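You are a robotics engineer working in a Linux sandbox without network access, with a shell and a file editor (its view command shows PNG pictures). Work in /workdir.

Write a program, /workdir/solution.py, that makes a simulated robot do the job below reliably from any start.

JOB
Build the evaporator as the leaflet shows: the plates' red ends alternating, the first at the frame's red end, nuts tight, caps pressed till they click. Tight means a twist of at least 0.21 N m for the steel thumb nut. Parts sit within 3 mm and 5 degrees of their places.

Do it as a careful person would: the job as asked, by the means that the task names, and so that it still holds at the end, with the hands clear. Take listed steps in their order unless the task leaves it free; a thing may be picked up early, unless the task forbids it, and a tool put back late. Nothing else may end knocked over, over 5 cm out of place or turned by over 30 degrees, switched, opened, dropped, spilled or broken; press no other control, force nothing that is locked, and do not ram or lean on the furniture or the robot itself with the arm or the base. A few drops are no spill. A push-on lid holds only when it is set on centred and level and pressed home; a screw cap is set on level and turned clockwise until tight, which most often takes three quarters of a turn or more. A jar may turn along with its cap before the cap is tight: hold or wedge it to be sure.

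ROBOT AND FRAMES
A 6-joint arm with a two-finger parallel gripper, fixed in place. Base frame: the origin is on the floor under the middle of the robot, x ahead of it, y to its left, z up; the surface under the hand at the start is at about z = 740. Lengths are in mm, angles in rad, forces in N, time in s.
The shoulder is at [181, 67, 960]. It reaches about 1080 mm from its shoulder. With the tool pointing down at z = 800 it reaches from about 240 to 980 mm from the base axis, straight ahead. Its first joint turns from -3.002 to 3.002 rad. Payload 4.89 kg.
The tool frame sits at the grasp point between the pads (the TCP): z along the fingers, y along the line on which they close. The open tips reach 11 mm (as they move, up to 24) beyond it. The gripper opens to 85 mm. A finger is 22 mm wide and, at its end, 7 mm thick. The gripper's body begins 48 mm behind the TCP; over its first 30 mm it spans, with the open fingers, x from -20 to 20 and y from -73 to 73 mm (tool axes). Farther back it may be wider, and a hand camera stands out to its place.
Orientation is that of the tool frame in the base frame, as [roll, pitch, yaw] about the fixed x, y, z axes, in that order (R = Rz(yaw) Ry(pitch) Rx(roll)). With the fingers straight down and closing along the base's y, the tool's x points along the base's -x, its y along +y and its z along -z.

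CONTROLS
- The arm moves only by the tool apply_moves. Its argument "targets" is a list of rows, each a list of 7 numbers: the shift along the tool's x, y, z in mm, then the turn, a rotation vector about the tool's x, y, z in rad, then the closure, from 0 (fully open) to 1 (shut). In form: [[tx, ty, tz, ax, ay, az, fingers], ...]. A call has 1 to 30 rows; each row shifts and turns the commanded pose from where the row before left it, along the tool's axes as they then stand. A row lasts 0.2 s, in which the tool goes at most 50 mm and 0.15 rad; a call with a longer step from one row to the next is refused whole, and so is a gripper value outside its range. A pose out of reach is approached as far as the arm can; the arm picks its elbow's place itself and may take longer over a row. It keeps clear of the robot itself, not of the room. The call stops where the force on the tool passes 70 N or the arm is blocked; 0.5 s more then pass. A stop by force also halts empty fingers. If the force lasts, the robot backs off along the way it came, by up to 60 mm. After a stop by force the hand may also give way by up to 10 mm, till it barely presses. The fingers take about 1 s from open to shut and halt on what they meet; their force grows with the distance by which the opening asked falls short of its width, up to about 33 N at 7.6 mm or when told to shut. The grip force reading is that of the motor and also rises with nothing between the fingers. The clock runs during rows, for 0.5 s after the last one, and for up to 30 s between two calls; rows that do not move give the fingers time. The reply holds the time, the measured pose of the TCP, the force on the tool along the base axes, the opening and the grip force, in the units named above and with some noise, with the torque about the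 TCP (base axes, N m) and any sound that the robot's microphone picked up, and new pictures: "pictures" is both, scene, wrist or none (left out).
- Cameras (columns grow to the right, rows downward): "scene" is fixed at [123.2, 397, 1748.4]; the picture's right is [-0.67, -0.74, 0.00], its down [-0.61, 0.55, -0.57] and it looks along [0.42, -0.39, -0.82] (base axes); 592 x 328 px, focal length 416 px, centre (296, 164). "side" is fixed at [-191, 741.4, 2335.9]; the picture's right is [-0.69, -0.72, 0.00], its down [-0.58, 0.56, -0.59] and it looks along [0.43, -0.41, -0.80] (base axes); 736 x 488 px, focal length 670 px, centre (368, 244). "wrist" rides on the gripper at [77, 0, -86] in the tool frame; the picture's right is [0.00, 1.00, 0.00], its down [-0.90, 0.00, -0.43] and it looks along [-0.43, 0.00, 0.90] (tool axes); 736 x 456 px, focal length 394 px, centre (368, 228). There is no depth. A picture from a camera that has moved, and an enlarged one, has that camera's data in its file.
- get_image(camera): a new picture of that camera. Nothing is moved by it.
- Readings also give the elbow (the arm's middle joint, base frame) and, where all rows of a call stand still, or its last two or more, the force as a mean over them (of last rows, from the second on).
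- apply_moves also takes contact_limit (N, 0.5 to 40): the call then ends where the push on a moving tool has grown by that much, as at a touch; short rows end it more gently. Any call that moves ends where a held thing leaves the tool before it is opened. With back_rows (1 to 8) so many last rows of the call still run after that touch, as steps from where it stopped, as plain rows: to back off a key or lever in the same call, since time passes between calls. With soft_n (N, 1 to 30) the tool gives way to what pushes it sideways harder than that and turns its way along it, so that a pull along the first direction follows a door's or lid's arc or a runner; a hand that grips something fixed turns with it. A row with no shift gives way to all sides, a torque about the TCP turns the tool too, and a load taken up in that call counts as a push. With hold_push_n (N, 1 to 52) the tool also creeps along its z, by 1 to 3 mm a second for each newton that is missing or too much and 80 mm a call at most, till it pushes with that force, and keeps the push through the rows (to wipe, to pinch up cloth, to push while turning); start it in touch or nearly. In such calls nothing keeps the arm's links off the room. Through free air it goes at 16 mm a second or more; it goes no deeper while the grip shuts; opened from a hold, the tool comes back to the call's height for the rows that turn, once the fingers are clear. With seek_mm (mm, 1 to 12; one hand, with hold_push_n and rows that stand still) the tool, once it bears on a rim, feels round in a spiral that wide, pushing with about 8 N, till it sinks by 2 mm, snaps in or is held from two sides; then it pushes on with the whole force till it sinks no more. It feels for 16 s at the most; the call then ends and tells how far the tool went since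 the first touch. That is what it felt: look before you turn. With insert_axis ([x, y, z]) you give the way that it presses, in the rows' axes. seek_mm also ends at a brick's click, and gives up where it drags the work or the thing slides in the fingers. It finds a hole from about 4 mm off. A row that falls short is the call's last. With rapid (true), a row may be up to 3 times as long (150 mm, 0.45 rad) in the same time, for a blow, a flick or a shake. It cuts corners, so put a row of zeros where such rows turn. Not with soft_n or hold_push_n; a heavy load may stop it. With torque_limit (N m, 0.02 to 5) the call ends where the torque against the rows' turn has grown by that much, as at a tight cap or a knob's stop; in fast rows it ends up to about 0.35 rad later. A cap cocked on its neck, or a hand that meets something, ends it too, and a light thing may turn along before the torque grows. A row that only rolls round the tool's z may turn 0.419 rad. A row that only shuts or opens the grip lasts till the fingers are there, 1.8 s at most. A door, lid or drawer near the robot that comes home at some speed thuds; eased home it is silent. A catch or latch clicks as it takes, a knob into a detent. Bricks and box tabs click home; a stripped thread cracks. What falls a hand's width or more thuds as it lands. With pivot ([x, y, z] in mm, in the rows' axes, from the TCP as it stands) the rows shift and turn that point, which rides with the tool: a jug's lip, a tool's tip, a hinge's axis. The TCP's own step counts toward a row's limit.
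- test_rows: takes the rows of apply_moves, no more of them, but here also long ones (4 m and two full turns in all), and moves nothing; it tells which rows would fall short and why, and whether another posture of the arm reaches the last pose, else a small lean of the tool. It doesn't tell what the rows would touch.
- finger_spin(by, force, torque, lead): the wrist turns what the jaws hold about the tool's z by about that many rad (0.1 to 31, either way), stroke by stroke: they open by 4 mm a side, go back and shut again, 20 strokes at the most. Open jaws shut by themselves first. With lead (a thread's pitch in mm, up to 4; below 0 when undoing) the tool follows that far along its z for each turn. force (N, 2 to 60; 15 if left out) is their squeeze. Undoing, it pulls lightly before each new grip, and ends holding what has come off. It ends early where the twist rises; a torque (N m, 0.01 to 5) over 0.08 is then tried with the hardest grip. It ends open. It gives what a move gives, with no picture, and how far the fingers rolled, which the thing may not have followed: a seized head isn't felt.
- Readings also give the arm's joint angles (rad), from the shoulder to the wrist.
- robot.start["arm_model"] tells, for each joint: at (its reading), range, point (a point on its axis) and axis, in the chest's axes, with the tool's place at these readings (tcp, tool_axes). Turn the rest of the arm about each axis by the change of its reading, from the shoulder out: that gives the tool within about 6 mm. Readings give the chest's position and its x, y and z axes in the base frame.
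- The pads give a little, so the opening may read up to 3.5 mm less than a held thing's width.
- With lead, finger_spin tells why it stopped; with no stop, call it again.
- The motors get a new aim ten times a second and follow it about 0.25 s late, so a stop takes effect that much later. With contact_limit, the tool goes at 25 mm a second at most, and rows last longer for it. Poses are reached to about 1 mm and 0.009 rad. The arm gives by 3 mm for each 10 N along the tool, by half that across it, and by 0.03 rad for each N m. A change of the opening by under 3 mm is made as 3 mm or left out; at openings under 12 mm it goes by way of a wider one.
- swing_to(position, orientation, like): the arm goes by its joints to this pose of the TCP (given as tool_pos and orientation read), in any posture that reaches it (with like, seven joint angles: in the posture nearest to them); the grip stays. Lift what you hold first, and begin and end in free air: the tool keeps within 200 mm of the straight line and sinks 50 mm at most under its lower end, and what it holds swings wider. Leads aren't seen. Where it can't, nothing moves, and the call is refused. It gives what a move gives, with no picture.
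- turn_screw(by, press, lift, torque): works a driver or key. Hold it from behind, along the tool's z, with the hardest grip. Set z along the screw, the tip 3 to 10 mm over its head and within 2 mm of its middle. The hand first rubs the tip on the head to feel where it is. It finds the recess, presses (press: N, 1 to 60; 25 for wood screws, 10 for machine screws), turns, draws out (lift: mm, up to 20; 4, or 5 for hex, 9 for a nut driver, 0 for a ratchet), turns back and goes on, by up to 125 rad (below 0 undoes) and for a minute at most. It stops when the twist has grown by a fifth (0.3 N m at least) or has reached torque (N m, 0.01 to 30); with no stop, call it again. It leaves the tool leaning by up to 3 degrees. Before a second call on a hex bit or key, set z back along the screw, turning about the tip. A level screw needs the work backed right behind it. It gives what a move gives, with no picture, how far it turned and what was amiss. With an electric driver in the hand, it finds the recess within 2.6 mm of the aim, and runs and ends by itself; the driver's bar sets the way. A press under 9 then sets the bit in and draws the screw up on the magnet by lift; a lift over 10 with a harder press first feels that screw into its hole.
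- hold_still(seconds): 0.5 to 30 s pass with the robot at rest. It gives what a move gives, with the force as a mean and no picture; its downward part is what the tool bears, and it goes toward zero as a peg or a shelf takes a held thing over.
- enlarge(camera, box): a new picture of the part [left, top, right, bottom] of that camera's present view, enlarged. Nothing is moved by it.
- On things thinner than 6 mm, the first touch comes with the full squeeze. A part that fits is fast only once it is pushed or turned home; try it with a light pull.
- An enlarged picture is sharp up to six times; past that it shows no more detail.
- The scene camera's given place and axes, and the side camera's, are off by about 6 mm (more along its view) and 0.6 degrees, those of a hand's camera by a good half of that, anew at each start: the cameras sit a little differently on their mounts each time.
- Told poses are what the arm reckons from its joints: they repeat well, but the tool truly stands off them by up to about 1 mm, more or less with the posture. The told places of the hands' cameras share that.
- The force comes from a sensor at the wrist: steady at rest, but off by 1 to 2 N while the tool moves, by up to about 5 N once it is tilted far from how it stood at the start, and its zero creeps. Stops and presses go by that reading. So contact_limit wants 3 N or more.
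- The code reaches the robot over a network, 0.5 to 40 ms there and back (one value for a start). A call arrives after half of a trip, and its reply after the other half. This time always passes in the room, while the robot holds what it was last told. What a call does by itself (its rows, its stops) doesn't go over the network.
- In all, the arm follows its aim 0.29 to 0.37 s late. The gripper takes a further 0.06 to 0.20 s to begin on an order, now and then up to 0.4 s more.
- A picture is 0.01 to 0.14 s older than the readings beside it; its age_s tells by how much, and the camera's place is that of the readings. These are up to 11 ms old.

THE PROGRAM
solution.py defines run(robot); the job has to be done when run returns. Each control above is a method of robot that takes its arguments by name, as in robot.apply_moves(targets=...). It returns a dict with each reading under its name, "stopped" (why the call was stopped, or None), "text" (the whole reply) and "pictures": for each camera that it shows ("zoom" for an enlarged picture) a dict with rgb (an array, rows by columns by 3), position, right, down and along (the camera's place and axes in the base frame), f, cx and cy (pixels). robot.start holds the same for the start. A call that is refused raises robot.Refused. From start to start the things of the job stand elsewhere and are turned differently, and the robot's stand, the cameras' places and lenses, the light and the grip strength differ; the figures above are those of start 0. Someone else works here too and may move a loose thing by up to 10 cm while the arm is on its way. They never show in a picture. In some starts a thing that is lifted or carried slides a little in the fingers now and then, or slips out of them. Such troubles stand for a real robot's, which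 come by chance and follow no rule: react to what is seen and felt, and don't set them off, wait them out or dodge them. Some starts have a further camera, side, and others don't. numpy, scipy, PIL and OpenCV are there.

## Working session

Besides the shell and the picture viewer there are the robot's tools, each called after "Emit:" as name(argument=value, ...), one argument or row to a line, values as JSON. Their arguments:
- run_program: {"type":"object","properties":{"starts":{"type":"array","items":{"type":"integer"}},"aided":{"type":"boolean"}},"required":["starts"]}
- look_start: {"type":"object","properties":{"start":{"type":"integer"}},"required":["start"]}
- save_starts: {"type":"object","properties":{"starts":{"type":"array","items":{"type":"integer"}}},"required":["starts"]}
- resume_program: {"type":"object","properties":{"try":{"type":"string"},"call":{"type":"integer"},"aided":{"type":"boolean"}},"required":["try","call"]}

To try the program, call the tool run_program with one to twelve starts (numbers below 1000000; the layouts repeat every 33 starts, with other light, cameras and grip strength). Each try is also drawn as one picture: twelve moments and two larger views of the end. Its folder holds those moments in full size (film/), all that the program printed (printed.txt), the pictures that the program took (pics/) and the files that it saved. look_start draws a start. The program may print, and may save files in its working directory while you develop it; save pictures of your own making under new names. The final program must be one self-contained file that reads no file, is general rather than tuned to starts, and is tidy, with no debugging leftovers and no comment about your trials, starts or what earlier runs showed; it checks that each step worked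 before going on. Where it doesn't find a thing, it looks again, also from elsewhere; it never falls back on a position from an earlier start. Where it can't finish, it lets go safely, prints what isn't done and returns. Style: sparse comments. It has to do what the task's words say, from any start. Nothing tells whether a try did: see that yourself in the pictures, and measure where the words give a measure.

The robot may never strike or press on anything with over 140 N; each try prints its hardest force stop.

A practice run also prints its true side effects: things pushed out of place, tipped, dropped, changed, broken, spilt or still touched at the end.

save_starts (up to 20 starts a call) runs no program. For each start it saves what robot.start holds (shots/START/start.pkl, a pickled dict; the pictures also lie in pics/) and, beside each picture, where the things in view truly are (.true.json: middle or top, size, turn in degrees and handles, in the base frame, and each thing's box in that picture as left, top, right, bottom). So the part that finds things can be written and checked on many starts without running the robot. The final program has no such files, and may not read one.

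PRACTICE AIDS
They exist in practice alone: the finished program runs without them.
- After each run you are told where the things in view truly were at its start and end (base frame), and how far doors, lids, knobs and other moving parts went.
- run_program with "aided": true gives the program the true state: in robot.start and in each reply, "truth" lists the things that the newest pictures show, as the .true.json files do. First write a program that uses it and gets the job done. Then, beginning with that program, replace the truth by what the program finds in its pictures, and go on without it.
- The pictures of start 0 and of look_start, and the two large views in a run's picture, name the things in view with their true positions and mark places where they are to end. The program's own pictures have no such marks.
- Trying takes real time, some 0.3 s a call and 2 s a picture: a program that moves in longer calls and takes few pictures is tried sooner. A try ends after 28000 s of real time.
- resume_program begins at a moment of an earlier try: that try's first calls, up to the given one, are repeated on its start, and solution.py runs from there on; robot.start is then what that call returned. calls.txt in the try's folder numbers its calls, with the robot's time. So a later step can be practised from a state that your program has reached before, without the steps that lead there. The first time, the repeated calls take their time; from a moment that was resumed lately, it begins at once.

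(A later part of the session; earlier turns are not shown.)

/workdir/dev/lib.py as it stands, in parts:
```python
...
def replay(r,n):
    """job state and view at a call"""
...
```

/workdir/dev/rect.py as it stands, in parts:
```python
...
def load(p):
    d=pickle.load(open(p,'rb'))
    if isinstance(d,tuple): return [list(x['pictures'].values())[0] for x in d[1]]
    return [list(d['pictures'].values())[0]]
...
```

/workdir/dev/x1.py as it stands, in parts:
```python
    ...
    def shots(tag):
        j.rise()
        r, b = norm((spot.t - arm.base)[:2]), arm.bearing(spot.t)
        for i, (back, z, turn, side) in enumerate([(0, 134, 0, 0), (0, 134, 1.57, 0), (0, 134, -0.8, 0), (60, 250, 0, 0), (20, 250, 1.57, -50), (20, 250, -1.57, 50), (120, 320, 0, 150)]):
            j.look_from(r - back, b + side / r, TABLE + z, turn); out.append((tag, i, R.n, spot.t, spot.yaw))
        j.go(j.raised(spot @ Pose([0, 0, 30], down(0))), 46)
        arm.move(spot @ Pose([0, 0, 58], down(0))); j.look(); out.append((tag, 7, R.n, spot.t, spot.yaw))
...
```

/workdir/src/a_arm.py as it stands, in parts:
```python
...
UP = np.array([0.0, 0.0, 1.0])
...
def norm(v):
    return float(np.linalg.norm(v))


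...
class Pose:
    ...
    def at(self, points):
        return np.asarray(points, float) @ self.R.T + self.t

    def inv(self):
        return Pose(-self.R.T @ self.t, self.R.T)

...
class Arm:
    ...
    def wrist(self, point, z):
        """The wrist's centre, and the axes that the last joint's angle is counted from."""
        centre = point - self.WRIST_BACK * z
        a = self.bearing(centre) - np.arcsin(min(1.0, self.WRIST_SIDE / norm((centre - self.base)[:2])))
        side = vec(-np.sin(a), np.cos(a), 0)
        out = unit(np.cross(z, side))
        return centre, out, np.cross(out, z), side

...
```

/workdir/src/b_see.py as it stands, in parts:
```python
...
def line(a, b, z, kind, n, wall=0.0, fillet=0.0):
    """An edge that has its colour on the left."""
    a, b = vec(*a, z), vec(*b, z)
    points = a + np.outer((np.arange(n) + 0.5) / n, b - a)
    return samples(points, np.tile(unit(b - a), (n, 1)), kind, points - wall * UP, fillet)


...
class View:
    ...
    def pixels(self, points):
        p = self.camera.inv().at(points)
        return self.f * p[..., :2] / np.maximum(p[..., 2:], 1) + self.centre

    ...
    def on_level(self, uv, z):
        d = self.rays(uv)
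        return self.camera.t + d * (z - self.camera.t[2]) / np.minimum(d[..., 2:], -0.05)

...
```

```bash
cd /workdir && cat mk.py dev/trace.py dev/x1.py dev/lib.py dev/pics.py; ls runs | tail -12; ls runs/018_start2 runs/018_start12; cat runs/018_start2/log.txt | tail -60
```

```text
import sys,glob,base64
src=''.join(open(f).read() for f in sorted(glob.glob('/workdir/src/*.py')))
a=sys.argv[1:]
extra=[x for x in a if x.endswith('.py')]; a=[x for x in a if not x.endswith('.py')]
if a!=['final']:
    st,n=(base64.b64encode(open(f'/workdir/{a[0]}/state_{a[1]}.pkl','rb').read()).decode(),int(a[1])) if a else ('',0)
    src+=f'\nSTATE={st!r}\nFIRST_CALL={n}\n'+open('/workdir/dev/trace.py').read()+''.join(open(x).read() for x in extra)
open('/workdir/solution.py','w').write(src); compile(src,'s','exec'); print(len(src.splitlines()),'lines')


import pickle, base64, traceback
np.set_printoptions(precision=1, suppress=True, linewidth=220, legacy='1.25')
KINDS = [PLATE, COVER, NUT, CAP]
class TooLong(Exception): pass
class Counted:
    def __init__(s, robot): s.r, s.n, s.start, s.Refused, s.t = robot, FIRST_CALL, robot.start, robot.Refused, 0
    def __getattr__(s, k):
        f = getattr(s.r, k)
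        def g(**kw):
            s.n += 1
            if s.n > 1500: raise TooLong
            r = f(**kw); s.t = r.get('time_s', s.t)
            extra = {a: b for a, b in r.items() if 'sound' in a or 'hear' in a or a.startswith('out of') or 'seek' in a}
            if r.get('stopped') or extra:
                log('   !', {a: b for a, b in kw.items() if a not in ('targets', 'insert_axis')}, r.get('tool_pos'), 'F', r.get('force'), 'gap', r.get('finger_gap'), (r.get('stopped') or '')[:60], extra)
            return r
        return g
LOG = open('log.txt', 'w'); LOOKS = {}; BRIEF = []
def log(*a): print('[%d %.1fs]' % (R.n, R.t), *a, file=LOG, flush=True)
def ps(p): return '%s r%s' % (p.t, np.degrees(turn_of(p.R)))
def fl(p): return '%s y%.1f tilt%.1f' % (p.t, np.degrees(p.yaw), np.degrees(np.arccos(min(1, p.R[2, 2]))))
LAST = []
_fit = Fit.__init__
def fit(s, e, p, *a, **k):
    _fit(s, e, p, *a, **k); s.first = p; LAST[:] = [s]
Fit.__init__ = fit
def lf(): f = LAST[0]; return 'share %.2f n %d firm %.0f z %.1f' % (f.share, f.count, f.firmness, f.pose.t[2])
def lo(): f = LAST[0]; return lf() + ' off %s' % (f.pose.t - f.first.t).round(2).tolist()
def hook(cls, name):
    def deco(f):
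        old = getattr(cls, name)
        setattr(cls, name, lambda s, *a, **k: f(s, lambda: old(s, *a, **k), *a, **k))
    return deco
def pack(j):
    P = lambda p: (p.t, p.R)
    return dict(base=j.arm.base, eye=P(j.eye), mount=j.mount, frame=P(j.frame or j.eye), leaflet=[(P(p), b) for p, b in j.leaflet], racks=[(P(p), b) for p, b in j.racks],
                loose=[[P(p) for p in j.loose[k]] for k in KINDS], built=[(KINDS.index(k), P(p)) for k, p in j.built], step=getattr(j, 'step', 0), clearing=j.clearing)
def unpack(j, d):
    P = lambda p: Pose(*p); j.eye = P(d['eye'])
    j.mount, j.frame, j.leaflet, j.racks = d['mount'], P(d['frame']), [(P(p), b) for p, b in d['leaflet']], [(P(p), b) for p, b in d['racks']]
    j.loose = {k: [P(p) for p in L] for k, L in zip(KINDS, d['loose'])}; j.built = [(KINDS[k], P(p)) for k, p in d['built']]
    j.surveys = 1; j.clearing = d.get('clearing')
    return d.get('step') or len(j.built) + 1
@hook(Job, 'steps')
def _(s, f):
    def wrapped(i, name, g):
        def h():
            s.step = i; pickle.dump(pack(s), open('state_%d.pkl' % R.n, 'wb')); log('STEP', name); g()
        return name, h
    first = unpack(s, pickle.loads(base64.b64decode(STATE))) if STATE else 0
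    return [wrapped(i, *x) for i, x in enumerate(f())][first:LAST_STEP]
LAST_STEP = None
@hook(Job, 'begin')
def _(s, f):
    f(); log('BEGIN mount', s.mount[:3], np.degrees(s.mount[3:]).round(2).tolist(), 'frame', fl(s.frame), 'leaflet', len(s.leaflet), [len(s.loose[k]) for k in KINDS])
    for k in KINDS[2:]: log('  ', k.name, [(*p.t[:2].round().astype(int).tolist(), int(norm((p.t - s.arm.base)[:2]))) for p in s.loose[k]])
@hook(Job, 'search')
def _(s, f, part):
    n = R.n
    try: f()
    finally:
        if R.n > n: log('SEARCHED', part.name, R.n - n, [fl(p) for p in s.loose[part]]); BRIEF.append('search %s@%d+%d' % (part.name[:5], n, R.n - n))
@hook(Job, 'find_frame')
def _(s, f, *a): log('FIND FRAME'); BRIEF.append('findframe@%d' % R.n); return f()
@hook(Job, 'see_frame')
def _(s, f, *a):
    old = s.frame; r = f(); d = old.inv() @ s.frame
    log('   frame', r, lo(), 'moved', d.t[:2].round(2).tolist(), round(np.degrees(d.yaw), 2)); return r
@hook(Job, 'see_held')
def _(s, f, *a, **k):
    old = s.in_hand; r = f(); d = old.inv() @ s.in_hand
    log('   held', r, lf(), 'moved', d.t.round(2).tolist(), np.degrees(turn_of(d.R)), 'gap', s.arm.gap); return r
@hook(Job, 'take')
def _(s, f, part, pose, grip):
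    log(' take', part.name, fl(pose)); r = f()
    if not r: BRIEF.append('miss %s@%d' % (part.name[:5], R.n))
    log(' take ->', r, lf(), 'gap', s.arm.gap, 'lean %.2f roll %.2f' % (np.arccos(min(1, -s.arm.pose.R[2, 2])), s.arm.roll(s.arm.pose))); return r
@hook(Job, 'aim_at')
def _(s, f, *a):
    s.tool = r = f(); s.aims += 1
    if s.held.round: log('   post', lo())
    return r
@hook(Job, 'place')
def _(s, f, *a):
    s.aims = 0; f(); log(' placed: over by', s.arm.pose.t - s.tool.t, 'F', s.arm.force)
    if s.aims > 1: BRIEF.append('aims%d@%d' % (s.aims, R.n))
@hook(Arm, 'seek')
def _(s, f): BRIEF.append('seek@%d' % R.n); f()
@hook(Job, 'is_seated')
def _(s, f, part, seat):
    n = R.n; r = f(); log(' seated', r, lf(), ps((s.frame @ seat).inv() @ LAST[0].pose))
    if R.n > n + 1: BRIEF.append('seated %s@%d' % (r, R.n))
    return r
@hook(Job, 'over_nut')
def _(s, f, *a):
    r = f(); log('   over', a[0], lo()); return r
@hook(Job, 'check_grip')
def _(s, f):
    try: f()
    except Slipped: log('SLIPPED', s.held.name, 'gap', s.arm.gap, s.arm.pose.t); BRIEF.append('slip %s@%d' % (s.held.name[:5], R.n)); raise
TW = []; FS = []
@hook(Arm, 'twist')
def _(s, f, a, **k):
    r = f()
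    if a > 0: TW.append(round(s.read['wrist_torque'][2], 2)); FS.append(norm(s.force[:2]))
    return r
@hook(Job, 'stroke')
def _(s, f, *a):
    TW.clear(); FS.clear(); r = f(); log('   stroke', np.round(r, 2).tolist(), 'to %.2f' % s.arm.roll(s.arm.pose), TW, 'F %.1f' % max(FS)); return r
@hook(Job, 'add_cap')
def _(s, f, *a):
    try: f()
    finally: log(' sounds', s.arm.sounds)
@hook(Job, 'look')
def _(s, f):
    v = f(); LOOKS[R.n] = dict(pack(s), gap=s.arm.gap, held=s.held and (KINDS.index(s.held), s.in_hand.t, s.in_hand.R)); return v
_run = run
def run(robot):
    global R
    R = Counted(robot)
    if STATE: R.start = dict(R.start, pictures=dict(wrist=dict(position=[0, 0, 0], right=[1, 0, 0], down=[0, 1, 0], along=[0, 0, 1]), scene=None))
    try: _run(R)
    except Exception: log(traceback.format_exc()); print(traceback.format_exc()[-300:])
    log('END'); print(R.n, *BRIEF); pickle.dump(LOOKS, open('looks.pkl', 'wb'))

def _run(robot):
    j = Job(robot); arm = j.arm; j.begin(); out = []
    j.fetch(COVER); j.place(flat(0, 0, BED), STUD_TOP, 4); j.let_go()
    spot = j.clear_spot(); log('spot', fl(spot))
    def shots(tag):
        j.rise()
        r, b = norm((spot.t - arm.base)[:2]), arm.bearing(spot.t)
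        for i, (back, z, turn, side) in enumerate([(0, 134, 0, 0), (0, 134, 1.57, 0), (0, 134, -0.8, 0), (60, 250, 0, 0), (20, 250, 1.57, -50), (20, 250, -1.57, 50), (120, 320, 0, 150)]):
            j.look_from(r - back, b + side / r, TABLE + z, turn); out.append((tag, i, R.n, spot.t, spot.yaw))
        j.go(j.raised(spot @ Pose([0, 0, 30], down(0))), 46)
        arm.move(spot @ Pose([0, 0, 58], down(0))); j.look(); out.append((tag, 7, R.n, spot.t, spot.yaw))
    for part in (NUT, CAP):
        j.fetch(part)
        tool = min((spot @ flat(0, 0, 0, a) @ j.in_hand.inv() for a in np.arange(0, 6.28, .1)), key=lambda t: norm(t.R[:, 0] + spot.R[:, 0]))
        home = j.taken_at; j.set_down(tool)
        for k in range(4):
            ok = j.tip_over(part, spot, k % 2); log('tip', part.name, k, ok, arm.gap, arm.force)
            if k != 2: shots('%s%d' % (part.name, k + 1))
        j.rise(); j.loose[part] = [flat(*spot.t)]
        if j.take(part, j.loose[part][0], j.choose_grip(part, j.loose[part][0])): j.set_down(home); j.rise()
    pickle.dump(out, open('shots.pkl', 'wb'))
import sys,pickle,glob,time,os
for _f in sorted(glob.glob('/workdir/src/*.py')): exec(compile(open(_f).read(),_f,'exec'))
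np.set_printoptions(precision=2,suppress=True,linewidth=200,legacy='1.25')
_f0=Fit.__init__
def _f1(s,edges,*a,**k): _f0(s,edges,*a,**k); s.edges=edges
Fit.__init__=_f1
def tool(r): return Pose(r['tool_pos'],Rotation.from_euler('xyz',r['orientation']).as_matrix())
def mk(e,i=0,mount=np.zeros(6),white=None):
    r,L=e; return View(L[i],tool(r).inv()@camera_of(L[i]),mount,r['finger_gap'],[])
NAMES={FRAME:'frame',PLATE:'channel',COVER:'pressure',NUT:'nut',CAP:'cap'}
CAL=pickle.load(open('/workdir/dev/cal14.pkl','rb'))
def draw(v,fit,reach=1.5,sc=2,screens=(),im=None):
    if im is None: im=cv2.resize(np.clip(v.rgb[:,:,::-1]*150,0,255).astype(np.uint8),None,fx=sc,fy=sc,interpolation=cv2.INTER_CUBIC)
    if fit is None: return im
    P,n,found,shown,pix=v.match(fit.edges,fit.pose,reach,screens); r=(n*(P-v.camera.t)).sum(1)
    for p,f,s,e in zip(v.pixels(P),found,shown,r):
        if np.abs(p).max()<5000: cv2.circle(im,(int((p[0]+.5)*sc*4),int((p[1]+.5)*sc*4)),5,(255,0,255) if not s else (0,0,255) if not f else (0,255,0) if abs(e)<max(.45,.7*pix) else (0,200,255),-1,cv2.LINE_AA,2)
    return im
def sheet(I,n=2,name='/workdir/m1.png',size=None):
    I=[cv2.resize(i,size or I[0].shape[1::-1],interpolation=cv2.INTER_AREA) for i in I]; I+=[I[0]*0]*(-len(I)%n)
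    cv2.imwrite(name,np.vstack([np.hstack(I[i:i+n]) for i in range(0,len(I),n)]))

import json
from pics import picfile
KINDS=[PLATE,COVER,NUT,CAP]
class _A(Arm):
    def __init__(s): s.base=vec(181,67,960)
def replay(r,n):
    """job state and view at a call"""
    f,n=picfile(r,n); d=pickle.load(open(f'/workdir/runs/{r}/looks.pkl','rb'))[n]
    p=json.load(open(f[:-3]+'json')); p['rgb']=cv2.imread(f)[:,:,::-1]
    j=Job.__new__(Job); P=lambda p:Pose(*p); j.arm=_A()
    if 'base' in d: j.arm.base=d['base']
    j.eye,j.mount,j.frame,j.leaflet,j.racks=P(d['eye']),d['mount'],P(d['frame']),[(P(p),b) for p,b in d['leaflet']],[(P(p),b) for p,b in d['racks']]
    j.loose={k:[P(p) for p in L] for k,L in zip(KINDS,d['loose'])}; j.built=[(KINDS[k],P(p)) for k,p in d['built']]
    j.held,j.in_hand=(KINDS[d['held'][0]],Pose(*d['held'][1:])) if d['held'] else (None,None)
    return j,View(p,j.eye,j.mount,d['gap'],j.leaflet)
import sys,cv2,numpy as np,glob,os
def picfile(r,n):
    r=f'/workdir/runs/{r}'
    calls=[int(l.split()[0]) for l in open(r+'/calls.txt') if 'get_image' in l]
    F=sorted((f for f in glob.glob(r+'/pics/*_wrist.png') if int(os.path.basename(f).split('_')[0])>0),key=lambda f:int(os.path.basename(f).split('_')[0]))
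    n=max(c for c in calls if c<=n)
    return F[calls.index(n)-len(calls)],n
if __name__=='__main__':
  I=[]
  for a in sys.argv[1:]:
    r,ns=a.split(':')
    for n in ns.split(','):
        f,n=picfile(r,int(n))
        im=cv2.resize(cv2.imread(f),(736,456)); cv2.putText(im,f'{r} {n}',(5,18),0,.6,(0,0,255),2); I.append(im)
  n=2 if len(I)<=4 else 3
  I+=[I[0]*0]*(-len(I)%n)
  M=np.vstack([np.hstack(I[i:i+n]) for i in range(0,len(I),n)])
  if n==3: M=cv2.resize(M,None,fx=.7,fy=.7,interpolation=cv2.INTER_AREA)
  cv2.imwrite('/workdir/m1.png',M)
016_start12
016_start16
016_start2
016_start3
016_start4
016_start9
017_start12
017_start16
017_start2
017_start4
018_start12
018_start2
runs/018_start12:
calls.txt
film
film.png
log.txt
looks.pkl
pics
printed.txt
shots.pkl
solution.py

runs/018_start2:
calls.txt
film
film.png
log.txt
looks.pkl
pics
printed.txt
shots.pkl
solution.py
[31 37.5s] BEGIN mount [-2.4  1.  10. ] [-0.04, -0.24, 0.39] frame [ 454.7 -511.2  740. ] y43.4 tilt0.0 leaflet 1 [8, 1, 4, 4]
[31 37.5s]    nut [(739, -135, 692), (812, -183, 773), (722, -239, 703), (856, -366, 876)]
[31 37.5s]    cap [(196, -873, 883), (67, -813, 812), (84, -757, 757), (16, -722, 723)]
[31 37.5s]  take pressure plate [ 306.  -406.2  739.9] y44.8 tilt0.4
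[44 54.2s]    held True share 1.00 n 88 firm 16 z 740.1 moved [0.02, -0.43, -0.12] [0. 0. 0.] gap 12.1
[45 56.1s]  take -> True share 1.00 n 88 firm 16 z 740.1 gap 12.1 lean 0.01 roll 1.04
[47 57.3s]    held True share 0.80 n 70 firm 16 z 849.4 moved [0.28, 0.19, -0.14] [-0.3 -0.4 -0.3] gap 12.1
[47 57.3s]    frame True share 0.81 n 64 firm 16 z 739.5 off [-0.08, -0.2, -0.48] moved [0.0, 0.0] -0.0
[50 64.4s]    ! {'contact_limit': 5} [453.8, -512.2, 796.5] F [-0.3, 2.0, -3.5] gap 12.1 stopped in row 17: the force on the tool changed by as much  {}
[50 64.4s]  placed: over by [-0.7 -0.7 -0.2] F [-0.3  2.  -3.5]
[52 67.5s] spot [ 285.6 -391.8  740. ] y-136.6 tilt0.0
[52 67.5s]  take nut [ 738.7 -135.1  740. ] y-0.0 tilt0.0
[65 82.2s]    held True share 1.00 n 36 firm 11 z 740.3 moved [0.17, 0.14, 0.0] [ 0.  0. -0.] gap 27.7
[66 84.1s]  take -> True share 1.00 n 36 firm 11 z 740.3 gap 27.7 lean 0.00 roll -0.00
[73 99.1s]    ! {'contact_limit': 4} [286.5, -391.6, 765.7] F [0.6, 1.1, -0.6] gap 27.7 stopped in row 10: the force on the tool changed by as much  {}
[83 115.9s]    ! {'contact_limit': 4} [297.1, -381.2, 768.3] F [-0.3, 0.1, 1.9] gap 26.9 stopped in row 5: the force on the tool changed by as much a {}
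[85 118.9s] tip nut 0 True 46.0 [-0.5 -0.2  1.6]
[117 170.6s]    ! {'contact_limit': 4} [292.9, -385.2, 766.8] F [-1.3, -1.2, 1.7] gap 28.1 stopped in row 6: the force on the tool changed by as much a {}
[119 173.2s] tip nut 1 True 46.0 [-1.5 -1.1  1.2]
[147 221.0s] tip nut 2 True 46.0 [-1.4 -0.7  1.1]
[157 238.6s] tip nut 3 True 46.0 [-1.5 -0.3  1.4]
[176 271.2s]  take nut [ 285.6 -391.8  740. ] y0.0 tilt0.0
[185 280.5s]    held True share 0.83 n 29 firm 10 z 740.0 moved [0.03, -0.21, -0.0] [0. 0. 0.] gap 27.3
[186 282.5s]  take -> True share 0.83 n 29 firm 10 z 740.0 gap 27.3 lean 0.00 roll -0.04
[191 294.7s]    ! {'contact_limit': 4} [737.8, -135.4, 765.4] F [0.4, 0.4, -0.3] gap 27.3 stopped in row 10: the force on the tool changed by as much  {}
[194 299.2s]  take cap [  15.9 -722.1  740. ] y0.0 tilt0.0
[208 316.4s]    held True share 1.00 n 25 firm 6 z 740.0 moved [0.05, -0.24, -0.0] [-0. -0. -0.] gap 21.4
[209 318.3s]  take -> True share 1.00 n 25 firm 6 z 740.0 gap 21.4 lean 0.00 roll 0.01
[223 345.9s]    ! {'contact_limit': 4} [296.1, -382.1, 765.8] F [-1.0, 0.1, 1.4] gap 21.4 stopped in row 6: the force on the tool changed by as much a {}
[225 348.5s] tip cap 0 True 39.8 [-1.   0.   1.1]
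[249 392.0s]    ! {'contact_limit': 4} [295.3, -383.2, 766.9] F [-1.9, 0.1, 1.3] gap 19.9 stopped in row 6: the force on the tool changed by as much a {}
[251 394.6s] tip cap 1 True 40.2 [-1.9 -0.1  0.8]
[278 441.9s] tip cap 2 True 40.6 [-1.  -0.5  1. ]
[290 461.4s]    ! {'contact_limit': 4} [294.7, -383.3, 767.3] F [-0.8, -0.6, 0.8] gap 21.1 stopped in row 6: the force on the tool changed by as much a {}
[292 464.1s] tip cap 3 True 39.8 [-0.9 -0.5  0.6]
[311 496.7s]  take cap [ 285.6 -391.8  740. ] y0.0 tilt0.0
[325 511.1s]    held True share 1.00 n 25 firm 6 z 740.3 moved [0.35, -0.06, -0.0] [-0. -0.  0.] gap 21.1
[326 513.0s]  take -> True share 1.00 n 25 firm 6 z 740.3 gap 21.1 lean 0.01 roll -0.04
[332 526.9s] END
```

```bash
cd /workdir && cat runs/018_start12/log.txt | tail -70; ls runs/018_start12/pics | wc -l; ls runs/018_start12/film
```

```text
[31 38.2s] BEGIN mount [1.6 2.4 1.6] [0.08, 0.19, 0.08] frame [ 592.  -582.4  740. ] y-133.5 tilt0.0 leaflet 1 [8, 1, 6, 4]
[31 38.2s]    nut [(841, -290, 832), (1027, -416, 1052), (816, -143, 768), (906, -269, 887), (862, -305, 858), (569, -872, 1009)]
[31 38.2s]    cap [(319, -927, 962), (248, -886, 906), (329, -875, 915), (175, -864, 871)]
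[31 38.2s]  take pressure plate [ 482.1 -494.9  740. ] y43.0 tilt0.0
[42 53.9s]    held True share 1.00 n 98 firm 24 z 739.7 moved [0.11, -0.49, -0.1] [-0.   0.1  0.1] gap 12.0
[43 55.9s]  take -> True share 1.00 n 98 firm 24 z 739.7 gap 12.0 lean 0.01 roll 1.32
[45 57.0s]    held True share 0.95 n 93 firm 24 z 849.6 moved [0.01, -0.03, 0.12] [-0. -0.  0.] gap 12.0
[45 57.0s]    frame True share 0.93 n 79 firm 23 z 740.4 off [-0.07, 0.35, 0.36] moved [0.0, 0.0] -0.0
[48 64.2s]    ! {'contact_limit': 5} [591.6, -583.5, 798.8] F [0.1, 0.1, -2.0] gap 12.0 stopped in row 17: the force on the tool changed by as much  {}
[48 64.2s]  placed: over by [-0.1 -0.9  2.6] F [ 0.1  0.1 -2. ]
[50 67.4s] spot [ 462.5 -479.3  740. ] y-133.5 tilt0.0
[50 67.4s]  take nut [ 815.6 -143.3  740. ] y-0.0 tilt0.0
[62 82.0s]    held True share 1.00 n 35 firm 11 z 740.1 moved [-0.06, -0.49, -0.0] [ 0. -0. -0.] gap 27.5
[63 84.0s]  take -> True share 1.00 n 35 firm 11 z 740.1 gap 27.5 lean 0.00 roll 0.03
[77 110.3s]    ! {} [456.5, -485.4, 788.9] F [0.0, 1.4, 2.1] gap 0.0 stopped in row 5: the held thing left the tool; the commande {}
[80 116.0s]    ! {'contact_limit': 4} [473.9, -467.3, 773.8] F [1.1, 0.0, -2.6] gap 0.0 stopped in row 4: the force on the tool changed by as much a {}
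[82 119.0s] tip nut 0 True 46.0 [ 0.8 -0.4 -2.1]
[112 171.2s] tip nut 1 True 46.4 [ 0.8 -0.3 -1.5]
[133 209.3s] tip nut 2 False 0.0 [0.2 2.4 2.6]
[137 217.7s] tip nut 3 False 0.0 [0.  2.6 2.6]
[156 251.9s]  take nut [ 462.5 -479.3  740. ] y0.0 tilt0.0
[158 254.6s]  take -> False share 0.00 n 0 firm 0 z 740.0 gap 46.0 lean 0.00 roll -0.04
[158 254.6s]  take cap [ 175.2 -864.   740. ] y0.0 tilt0.0
[168 266.4s]    held True share 1.00 n 23 firm 6 z 739.9 moved [0.03, -0.22, -0.0] [ 0.  0. -0.] gap 21.6
[169 268.4s]  take -> True share 1.00 n 23 firm 6 z 739.9 gap 21.6 lean 0.00 roll -0.02
[180 294.1s]    ! {'contact_limit': 4} [472.6, -468.9, 767.1] F [0.9, -0.6, -1.2] gap 21.6 stopped in row 6: the force on the tool changed by as much a {}
[182 296.9s] tip cap 0 True 39.7 [ 0.8 -0.6 -1.8]
[208 344.8s] tip cap 1 True 39.7 [ 0.7 -0.4 -1.6]
[237 395.4s]    ! {'contact_limit': 4} [472.9, -468.6, 766.8] F [1.1, -0.3, -1.5] gap 20.4 stopped in row 6: the force on the tool changed by as much a {}
[239 398.0s] tip cap 2 True 40.3 [ 0.8 -0.2 -2.1]
[251 418.2s]    ! {'contact_limit': 4} [471.7, -470.0, 769.2] F [0.9, -0.7, -1.4] gap 21.2 stopped in row 5: the force on the tool changed by as much a {}
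[253 420.9s] tip cap 3 True 39.7 [ 0.8 -0.3 -1.9]
[272 454.6s]  take cap [ 462.5 -479.3  740. ] y0.0 tilt0.0
[281 464.6s]    held True share 1.00 n 22 firm 5 z 740.0 moved [0.47, 0.08, -0.0] [-0.  0.  0.] gap 21.2
[282 466.6s]  take -> True share 1.00 n 22 firm 5 z 740.0 gap 21.2 lean 0.00 roll -0.04
[293 486.9s] END
168
00_0s.png
01_29s.png
02_57s.png
03_82s.png
04_106s.png
05_137s.png
06_163s.png
07_206s.png
08_258s.png
09_328s.png
10_403s.png
11_487s.png
```

```bash
cd /workdir && cat > dev/s18.py <<'E'
from lib import *
rows=[]
for r in ('018_start2','018_start12'):
    S=pickle.load(open(f'/workdir/runs/{r}/shots.pkl','rb'))
    for tag in ('nut1','nut2','nut4','cap1','cap2','cap4'):
        I=[]
        for t,i,n,st,yaw in S:
            if t!=tag: continue
            j,v=replay(r,n); u=v.pixels(st+UP*8); px=norm(st-v.camera.t)/v.f
            h=int(32/px); im=np.clip(v.rgb[:,:,::-1]*150,0,255).astype(np.uint8)
            c=cv2.getRectSubPix(im,(2*h,2*h),(float(u[0]),float(u[1]))); c=cv2.resize(c,(180,180),interpolation=cv2.INTER_CUBIC)
            cv2.putText(c,f'{tag} {n}',(2,12),0,.4,(0,0,255),1); I.append(c)
        rows.append(np.hstack(I))
cv2.imwrite('/workdir/m1.png',np.vstack(rows[:6])); cv2.imwrite('/workdir/m2.png',np.vstack(rows[6:]))
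E
python dev/s18.py
```

```text
(no output)
```

View /workdir/m1.png

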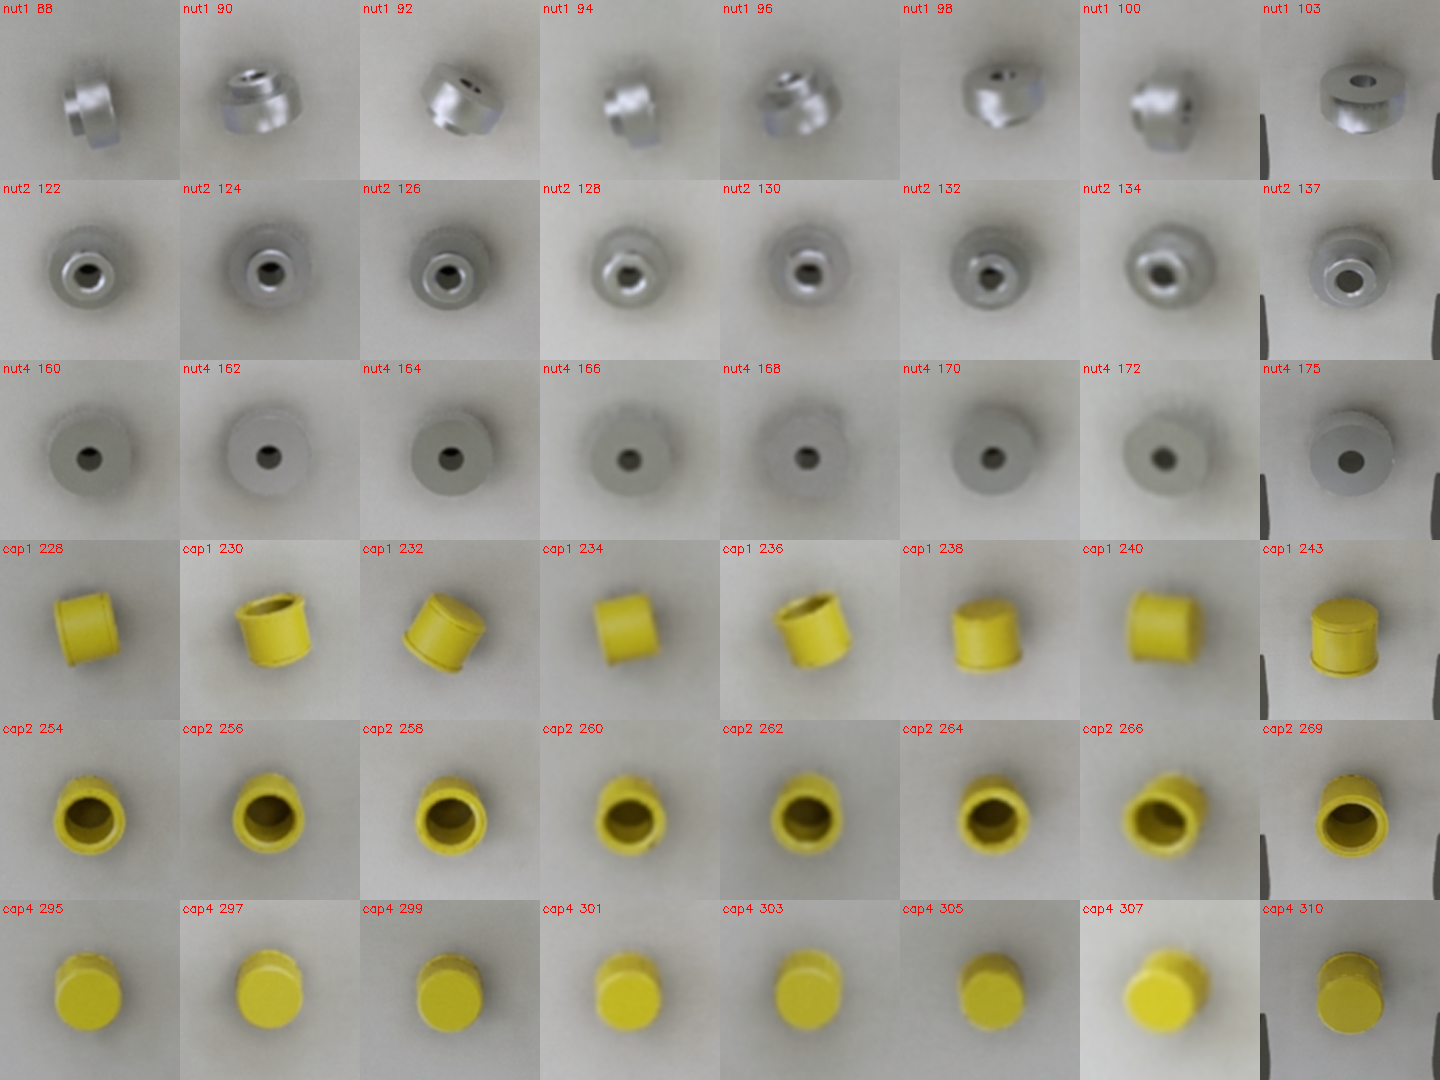

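View /workdir/m2.png

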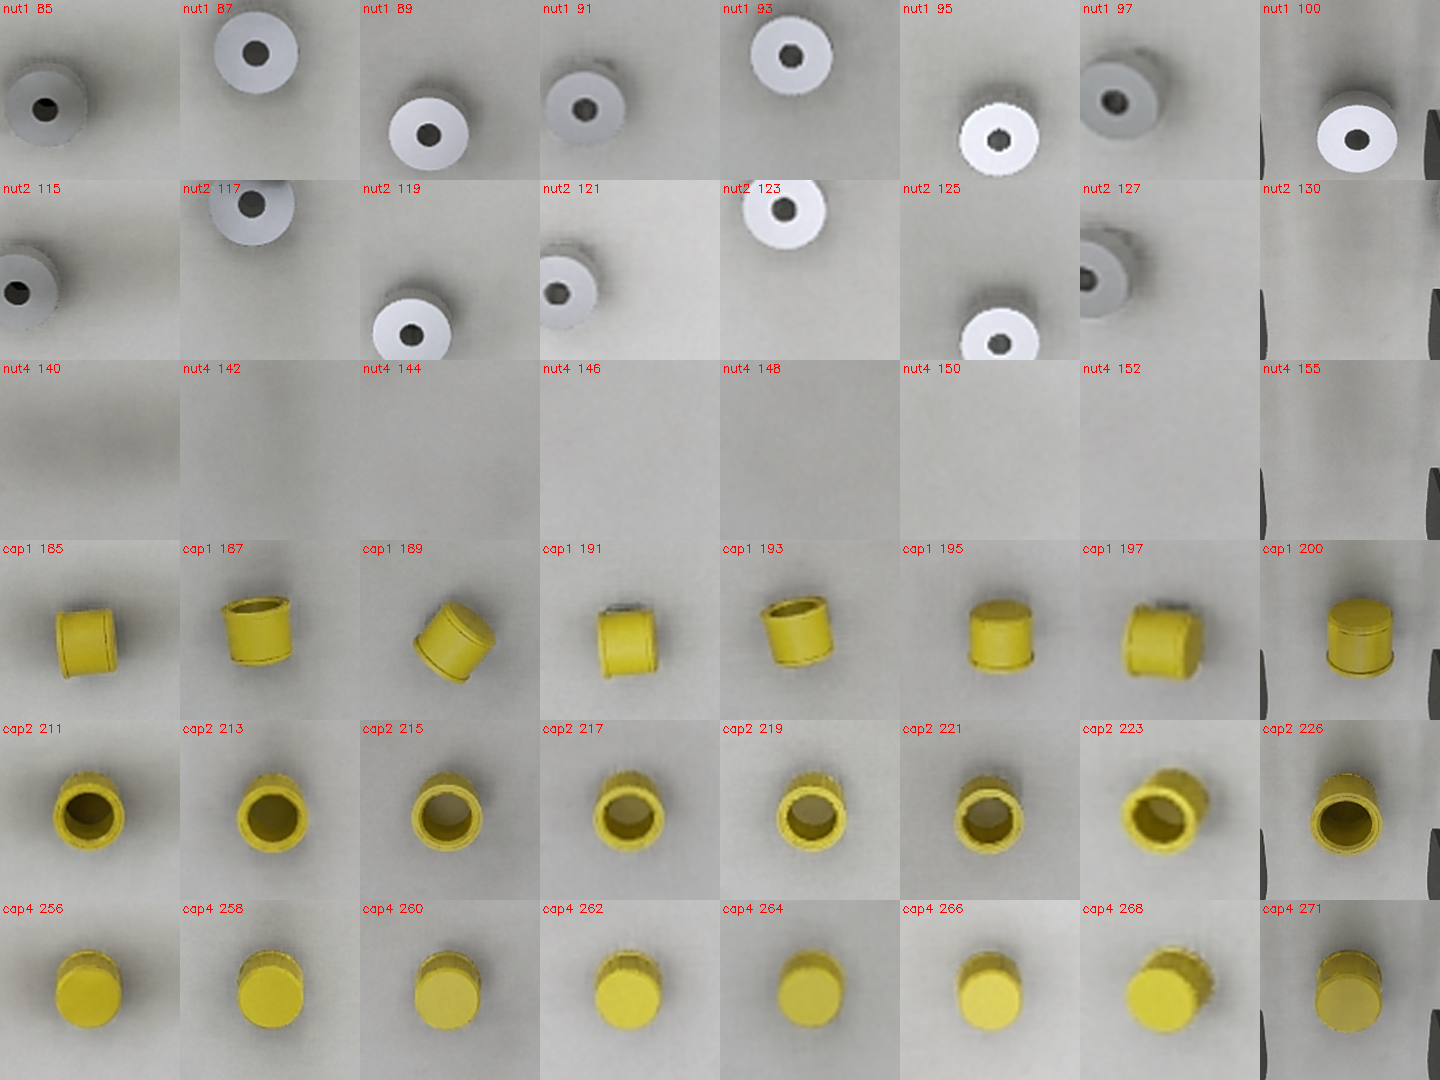

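```bash
cd /workdir && ls shots | tr '\n' ' '; cat > dev/t1.py <<'E'
import cv2,glob,numpy as np
I=[]
for d in sorted(glob.glob('/workdir/shots/*'),key=lambda s:int(s.split('/')[-1]))[:36]:
    f=glob.glob(d+'/pics/*wrist.png')[0]; im=cv2.resize(cv2.imread(f),(276,171),interpolation=cv2.INTER_AREA); cv2.putText(im,d.split('/')[-1],(3,14),0,.5,(0,0,255),1); I.append(im)
I+=[I[0]*0]*(-len(I)%6)
cv2.imwrite('/workdir/m1.png',np.vstack([np.hstack(I[i:i+6]) for i in range(0,len(I),6)]))
E
python dev/t1.py; grep -n "take nut\|take cap\|STEP" runs/017_start2/log.txt | sed -n 10,30p
```

```text
0 1 10 11 12 13 14 15 16 17 18 19 2 20 21 22 23 24 25 26 27 28 29 3 30 31 32 4 5 6 7 8 9 85:[199 274.3s] STEP the pressure plate
95:[225 302.5s] STEP nut 1
96:[225 302.5s]  take nut [ 738.8 -135.   740. ] y-0.0 tilt0.0
99:[235 315.5s]  take nut [ 721.3 -238.9  740. ] y-0.0 tilt0.0
116:[303 419.9s] STEP nut 2
117:[303 419.9s]  take nut [775.  -88.5 740. ] y-0.0 tilt0.0
134:[367 522.9s] STEP nut 3
135:[367 522.9s]  take nut [ 811.6 -183.4  740. ] y-0.0 tilt0.0
152:[434 633.7s] STEP nut 4
153:[434 633.7s]  take nut [ 855.2 -366.6  740. ] y-0.0 tilt0.0
170:[501 745.6s] STEP tightening the nuts
223:[705 1057.6s] STEP cap 1
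224:[705 1057.6s]  take cap [  15.8 -721.8  740. ] y0.0 tilt0.0
236:[727 1087.0s] STEP cap 2
237:[727 1087.0s]  take cap [  83.  -757.2  740. ] y-0.0 tilt0.0
249:[751 1117.7s] STEP cap 3
250:[751 1117.7s]  take cap [  66.3 -812.6  740. ] y0.0 tilt0.0
262:[776 1149.3s] STEP cap 4
263:[776 1149.3s]  take cap [ 195.7 -873.6  740. ] y-0.0 tilt0.0
```

View /workdir/m1.png

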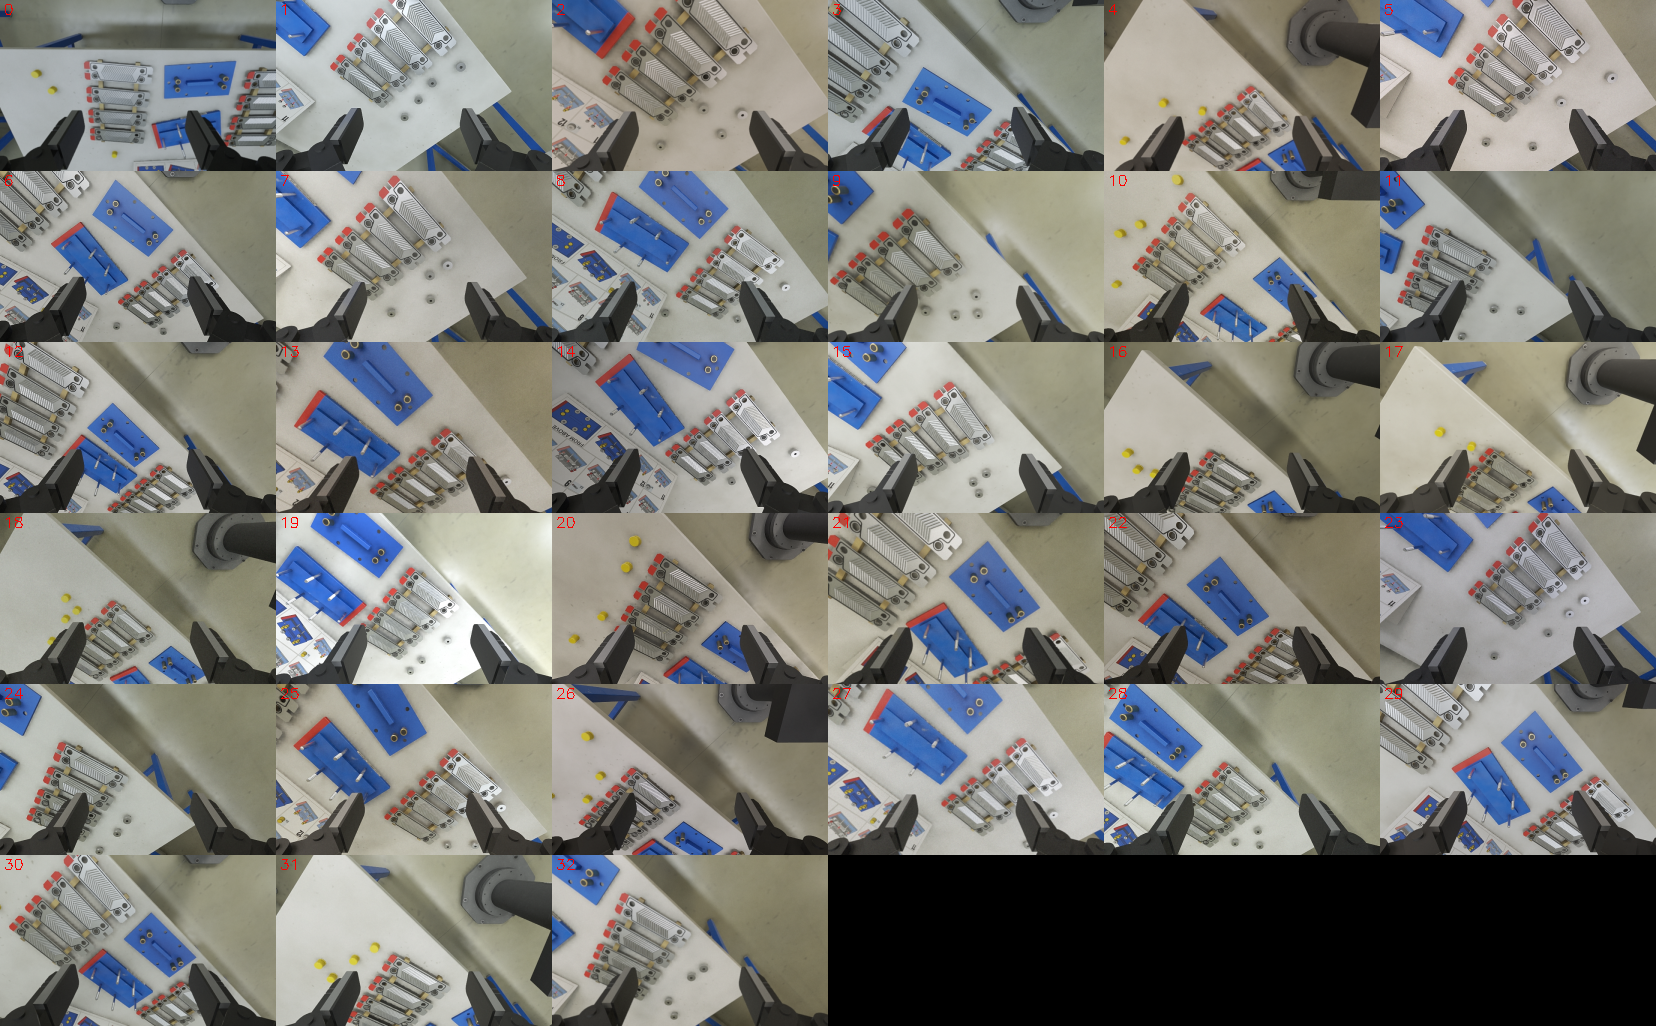

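```bash
cd /workdir && python dev/pics.py 017_start2:228,238,306,370; sed -n 95,134p runs/017_start2/log.txt | cut -c1-200
```

```text
[225 302.5s] STEP nut 1
[225 302.5s]  take nut [ 738.8 -135.   740. ] y-0.0 tilt0.0
[231 310.6s]  take -> False share 0.00 n 0 firm 0 z 740.0 gap 45.6 lean 0.00 roll -0.00
[235 315.5s] SEARCHED nut 4 ['[ 856.3 -366.3  740. ] y-0.0 tilt0.0', '[ 721.3 -238.9  740. ] y-0.0 tilt0.0', '[ 811.4 -182.8  740. ] y-0.0 tilt0.0', '[774.8 -88.3 740. ] y-0.0 tilt0.0']
[235 315.5s]  take nut [ 721.3 -238.9  740. ] y-0.0 tilt0.0
[246 328.1s]    held True share 0.76 n 28 firm 10 z 740.1 moved [0.15, 0.21, -0.0] [ 0.  0. -0.] gap 28.1
[247 330.0s]  take -> True share 0.76 n 28 firm 10 z 740.1 gap 28.1 lean 0.00 roll -0.02
[249 332.8s]    held True share 0.97 n 35 firm 11 z 849.2 moved [0.0, 0.01, 0.07] [ 0. -0.  0.] gap 28.1
[249 332.8s]    frame True share 1.00 n 88 firm 26 z 796.0 off [0.73, 0.12, -0.04] moved [0.0, 0.0] -0.0
[249 332.8s]    post share 1.00 n 22 firm 10 z 740.0 off [0.4, -0.4, 0.0]
[256 341.6s]    ! {'contact_limit': 5} [462.6, -568.0, 834.3] F [0.4, 1.2, -0.6] gap 28.1 stopped in row 7: the force on the tool changed by as much a {}
[256 341.6s]  placed: over by [ 0.1 -0.2  0.1] F [ 0.4  1.2 -0.6]
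[260 348.1s]    frame True share 0.94 n 76 firm 5 z 795.8 off [0.93, 0.49, -0.21] moved [0.0, 0.0] -0.0
[262 351.5s]    over (-33, -46) share 0.95 n 62 firm 27 z 808.0 off [0.52, 0.01, 0.0]
[268 360.2s]    stroke [0.0, 0.0] to 1.90 [0.04] F 3.5
[274 370.3s]    stroke [0.0, 0.0] to 1.90 [0.03] F 3.2
[279 379.4s]    stroke [0.0, 0.0] to 1.90 [0.04] F 3.3
[285 389.5s]    stroke [0.0, 0.0] to 1.90 [0.04] F 3.4
[290 398.5s]    stroke [0.0, 0.0] to 1.90 [0.03] F 3.6
[296 408.7s]    stroke [0.0, 0.0] to 1.90 [0.03] F 1.0
[302 418.6s]    stroke [0.0, 0.0] to 1.90 [0.04] F 2.2
[303 419.9s] STEP nut 2
[303 419.9s]  take nut [775.  -88.5 740. ] y-0.0 tilt0.0
[316 435.5s]    held True share 0.77 n 27 firm 9 z 740.5 moved [-0.01, 0.21, -0.0] [0. 0. 0.] gap 27.7
[317 437.4s]  take -> True share 0.77 n 27 firm 9 z 740.5 gap 27.7 lean 0.01 roll -0.05
[319 440.8s]    held True share 1.00 n 35 firm 11 z 849.9 moved [0.03, -0.0, -0.06] [0. 0. 0.] gap 27.7
[319 440.8s]    frame True share 0.90 n 133 firm 31 z 795.8 off [0.56, 0.22, -0.22] moved [0.0, 0.0] -0.0
[319 440.8s]    post share 1.00 n 22 firm 10 z 740.0 off [-0.24, 0.1, 0.0]
[322 445.4s]    ! {'contact_limit': 5} [447.2, -455.7, 833.1] F [0.7, 0.9, -2.8] gap 27.3 stopped in row 6: the force on the tool changed by as much a {}
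[322 445.4s]  placed: over by [ 0.4 -0.4 -0.5] F [ 0.7  0.9 -2.8]
[326 451.6s]    frame True share 0.97 n 111 firm 36 z 795.9 off [0.46, 0.68, -0.14] moved [0.0, 0.0] -0.0
[328 455.0s]    over (33, 46) share 0.97 n 62 firm 25 z 808.0 off [0.08, 0.27, 0.0]
[332 461.2s]    stroke [0.0, 0.0] to 1.90 [0.02] F 3.4
[337 470.6s]    stroke [0.0, 0.0] to 1.91 [0.02] F 2.3
[342 479.4s]    stroke [0.0, 0.0] to 1.90 [0.04] F 0.9
[347 488.5s]    stroke [0.0, 0.0] to 1.90 [0.03] F 0.6
[352 497.9s]    stroke [0.0, 0.0] to 1.90 [0.05] F 3.1
[358 507.8s]    stroke [0.0, 0.0] to 1.90 [0.03] F 3.2
[366 521.6s]    stroke [0.0, 0.0] to 1.89 [-0.02] F 0.8
[367 522.9s] STEP nut 3
```

View /workdir/m1.png

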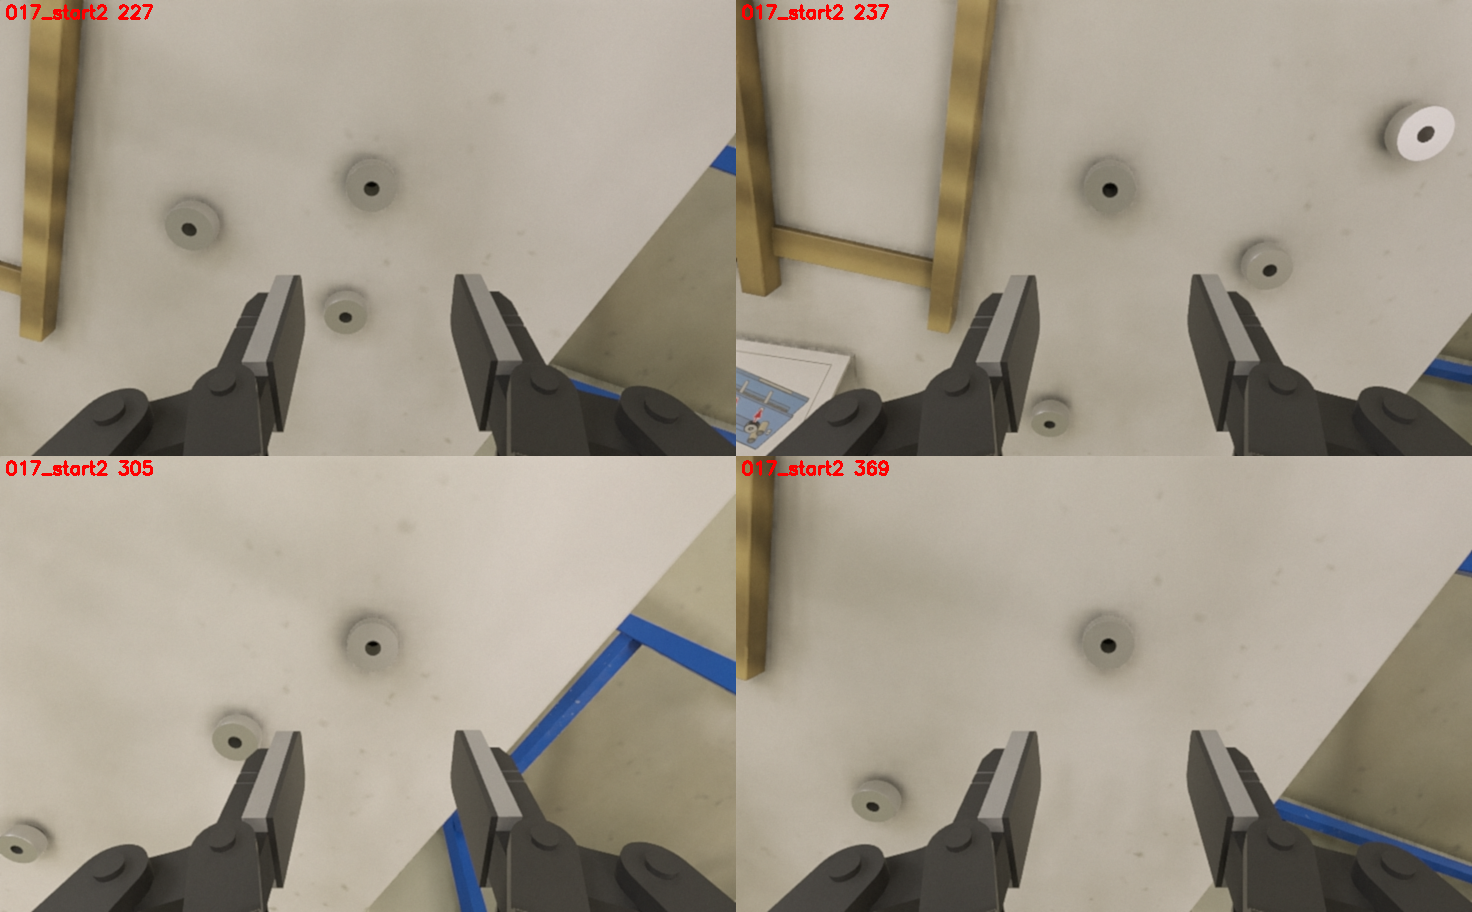

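```bash
cd /workdir && cat > dev/t2.py <<'E'
from lib import *
L=pickle.load(open('/workdir/runs/017_start2/looks.pkl','rb'))
I=[]
for n,k in ((233,0),(235,0),(237,0),(707,7),(729,7),(709,7)):
    j,v=replay('017_start2',n)
    rk=min(j.racks,key=lambda r:norm(r[0].t-v.on_level([368,228],754)))[0]
    y,x=np.mgrid[-300:300,-120:120].astype(float)
    uv=v.pixels(rk.at(np.dstack([x,y,0*x+14]))).astype(np.float32)
    im=cv2.remap(np.clip(v.rgb[:,:,::-1]*150,0,255).astype(np.uint8),uv[...,0],uv[...,1],cv2.INTER_LINEAR)
    im=cv2.resize(im,None,fx=1.2,fy=1.2)
    for p,_ in j.racks:
        q=rk.inv().at(p.t); cv2.circle(im,(int((q[0]+120)*1.2),int((q[1]+300)*1.2)),3,(0,0,255),-1)
        if abs(q[0])<50: print(n,q)
    for xx in (-60,-50,-40,40,50,60): cv2.line(im,(int((xx+120)*1.2),0),(int((xx+120)*1.2),720),(255,0,0),1)
    I.append(im)
cv2.imwrite('/workdir/m1.png',np.hstack(I))
E
python dev/t2.py
```

```text
233 [  0.88 165.84   0.  ]
233 [ 0.59 83.08  0.  ]
233 [0. 0. 0.]
233 [ -0.75 -82.99   0.  ]
235 [  0.88 165.84   0.  ]
235 [ 0.59 83.08  0.  ]
235 [0. 0. 0.]
235 [ -0.75 -82.99   0.  ]
237 [ 1.74 82.75  0.  ]
237 [0. 0. 0.]
237 [ -2.05 -83.05   0.  ]
237 [  -4.25 -166.02    0.  ]
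707 [ -3.05 165.74   0.  ]
707 [-1.54 82.88  0.  ]
707 [ -4.53 249.11   0.  ]
707 [0. 0. 0.]
729 [-2.96 82.82  0.  ]
729 [0. 0. 0.]
729 [ -5.89 166.15   0.  ]
729 [  2.97 -82.84   0.  ]
709 [ -3.05 165.74   0.  ]
709 [-1.54 82.88  0.  ]
709 [ -4.53 249.11   0.  ]
709 [0. 0. 0.]
```

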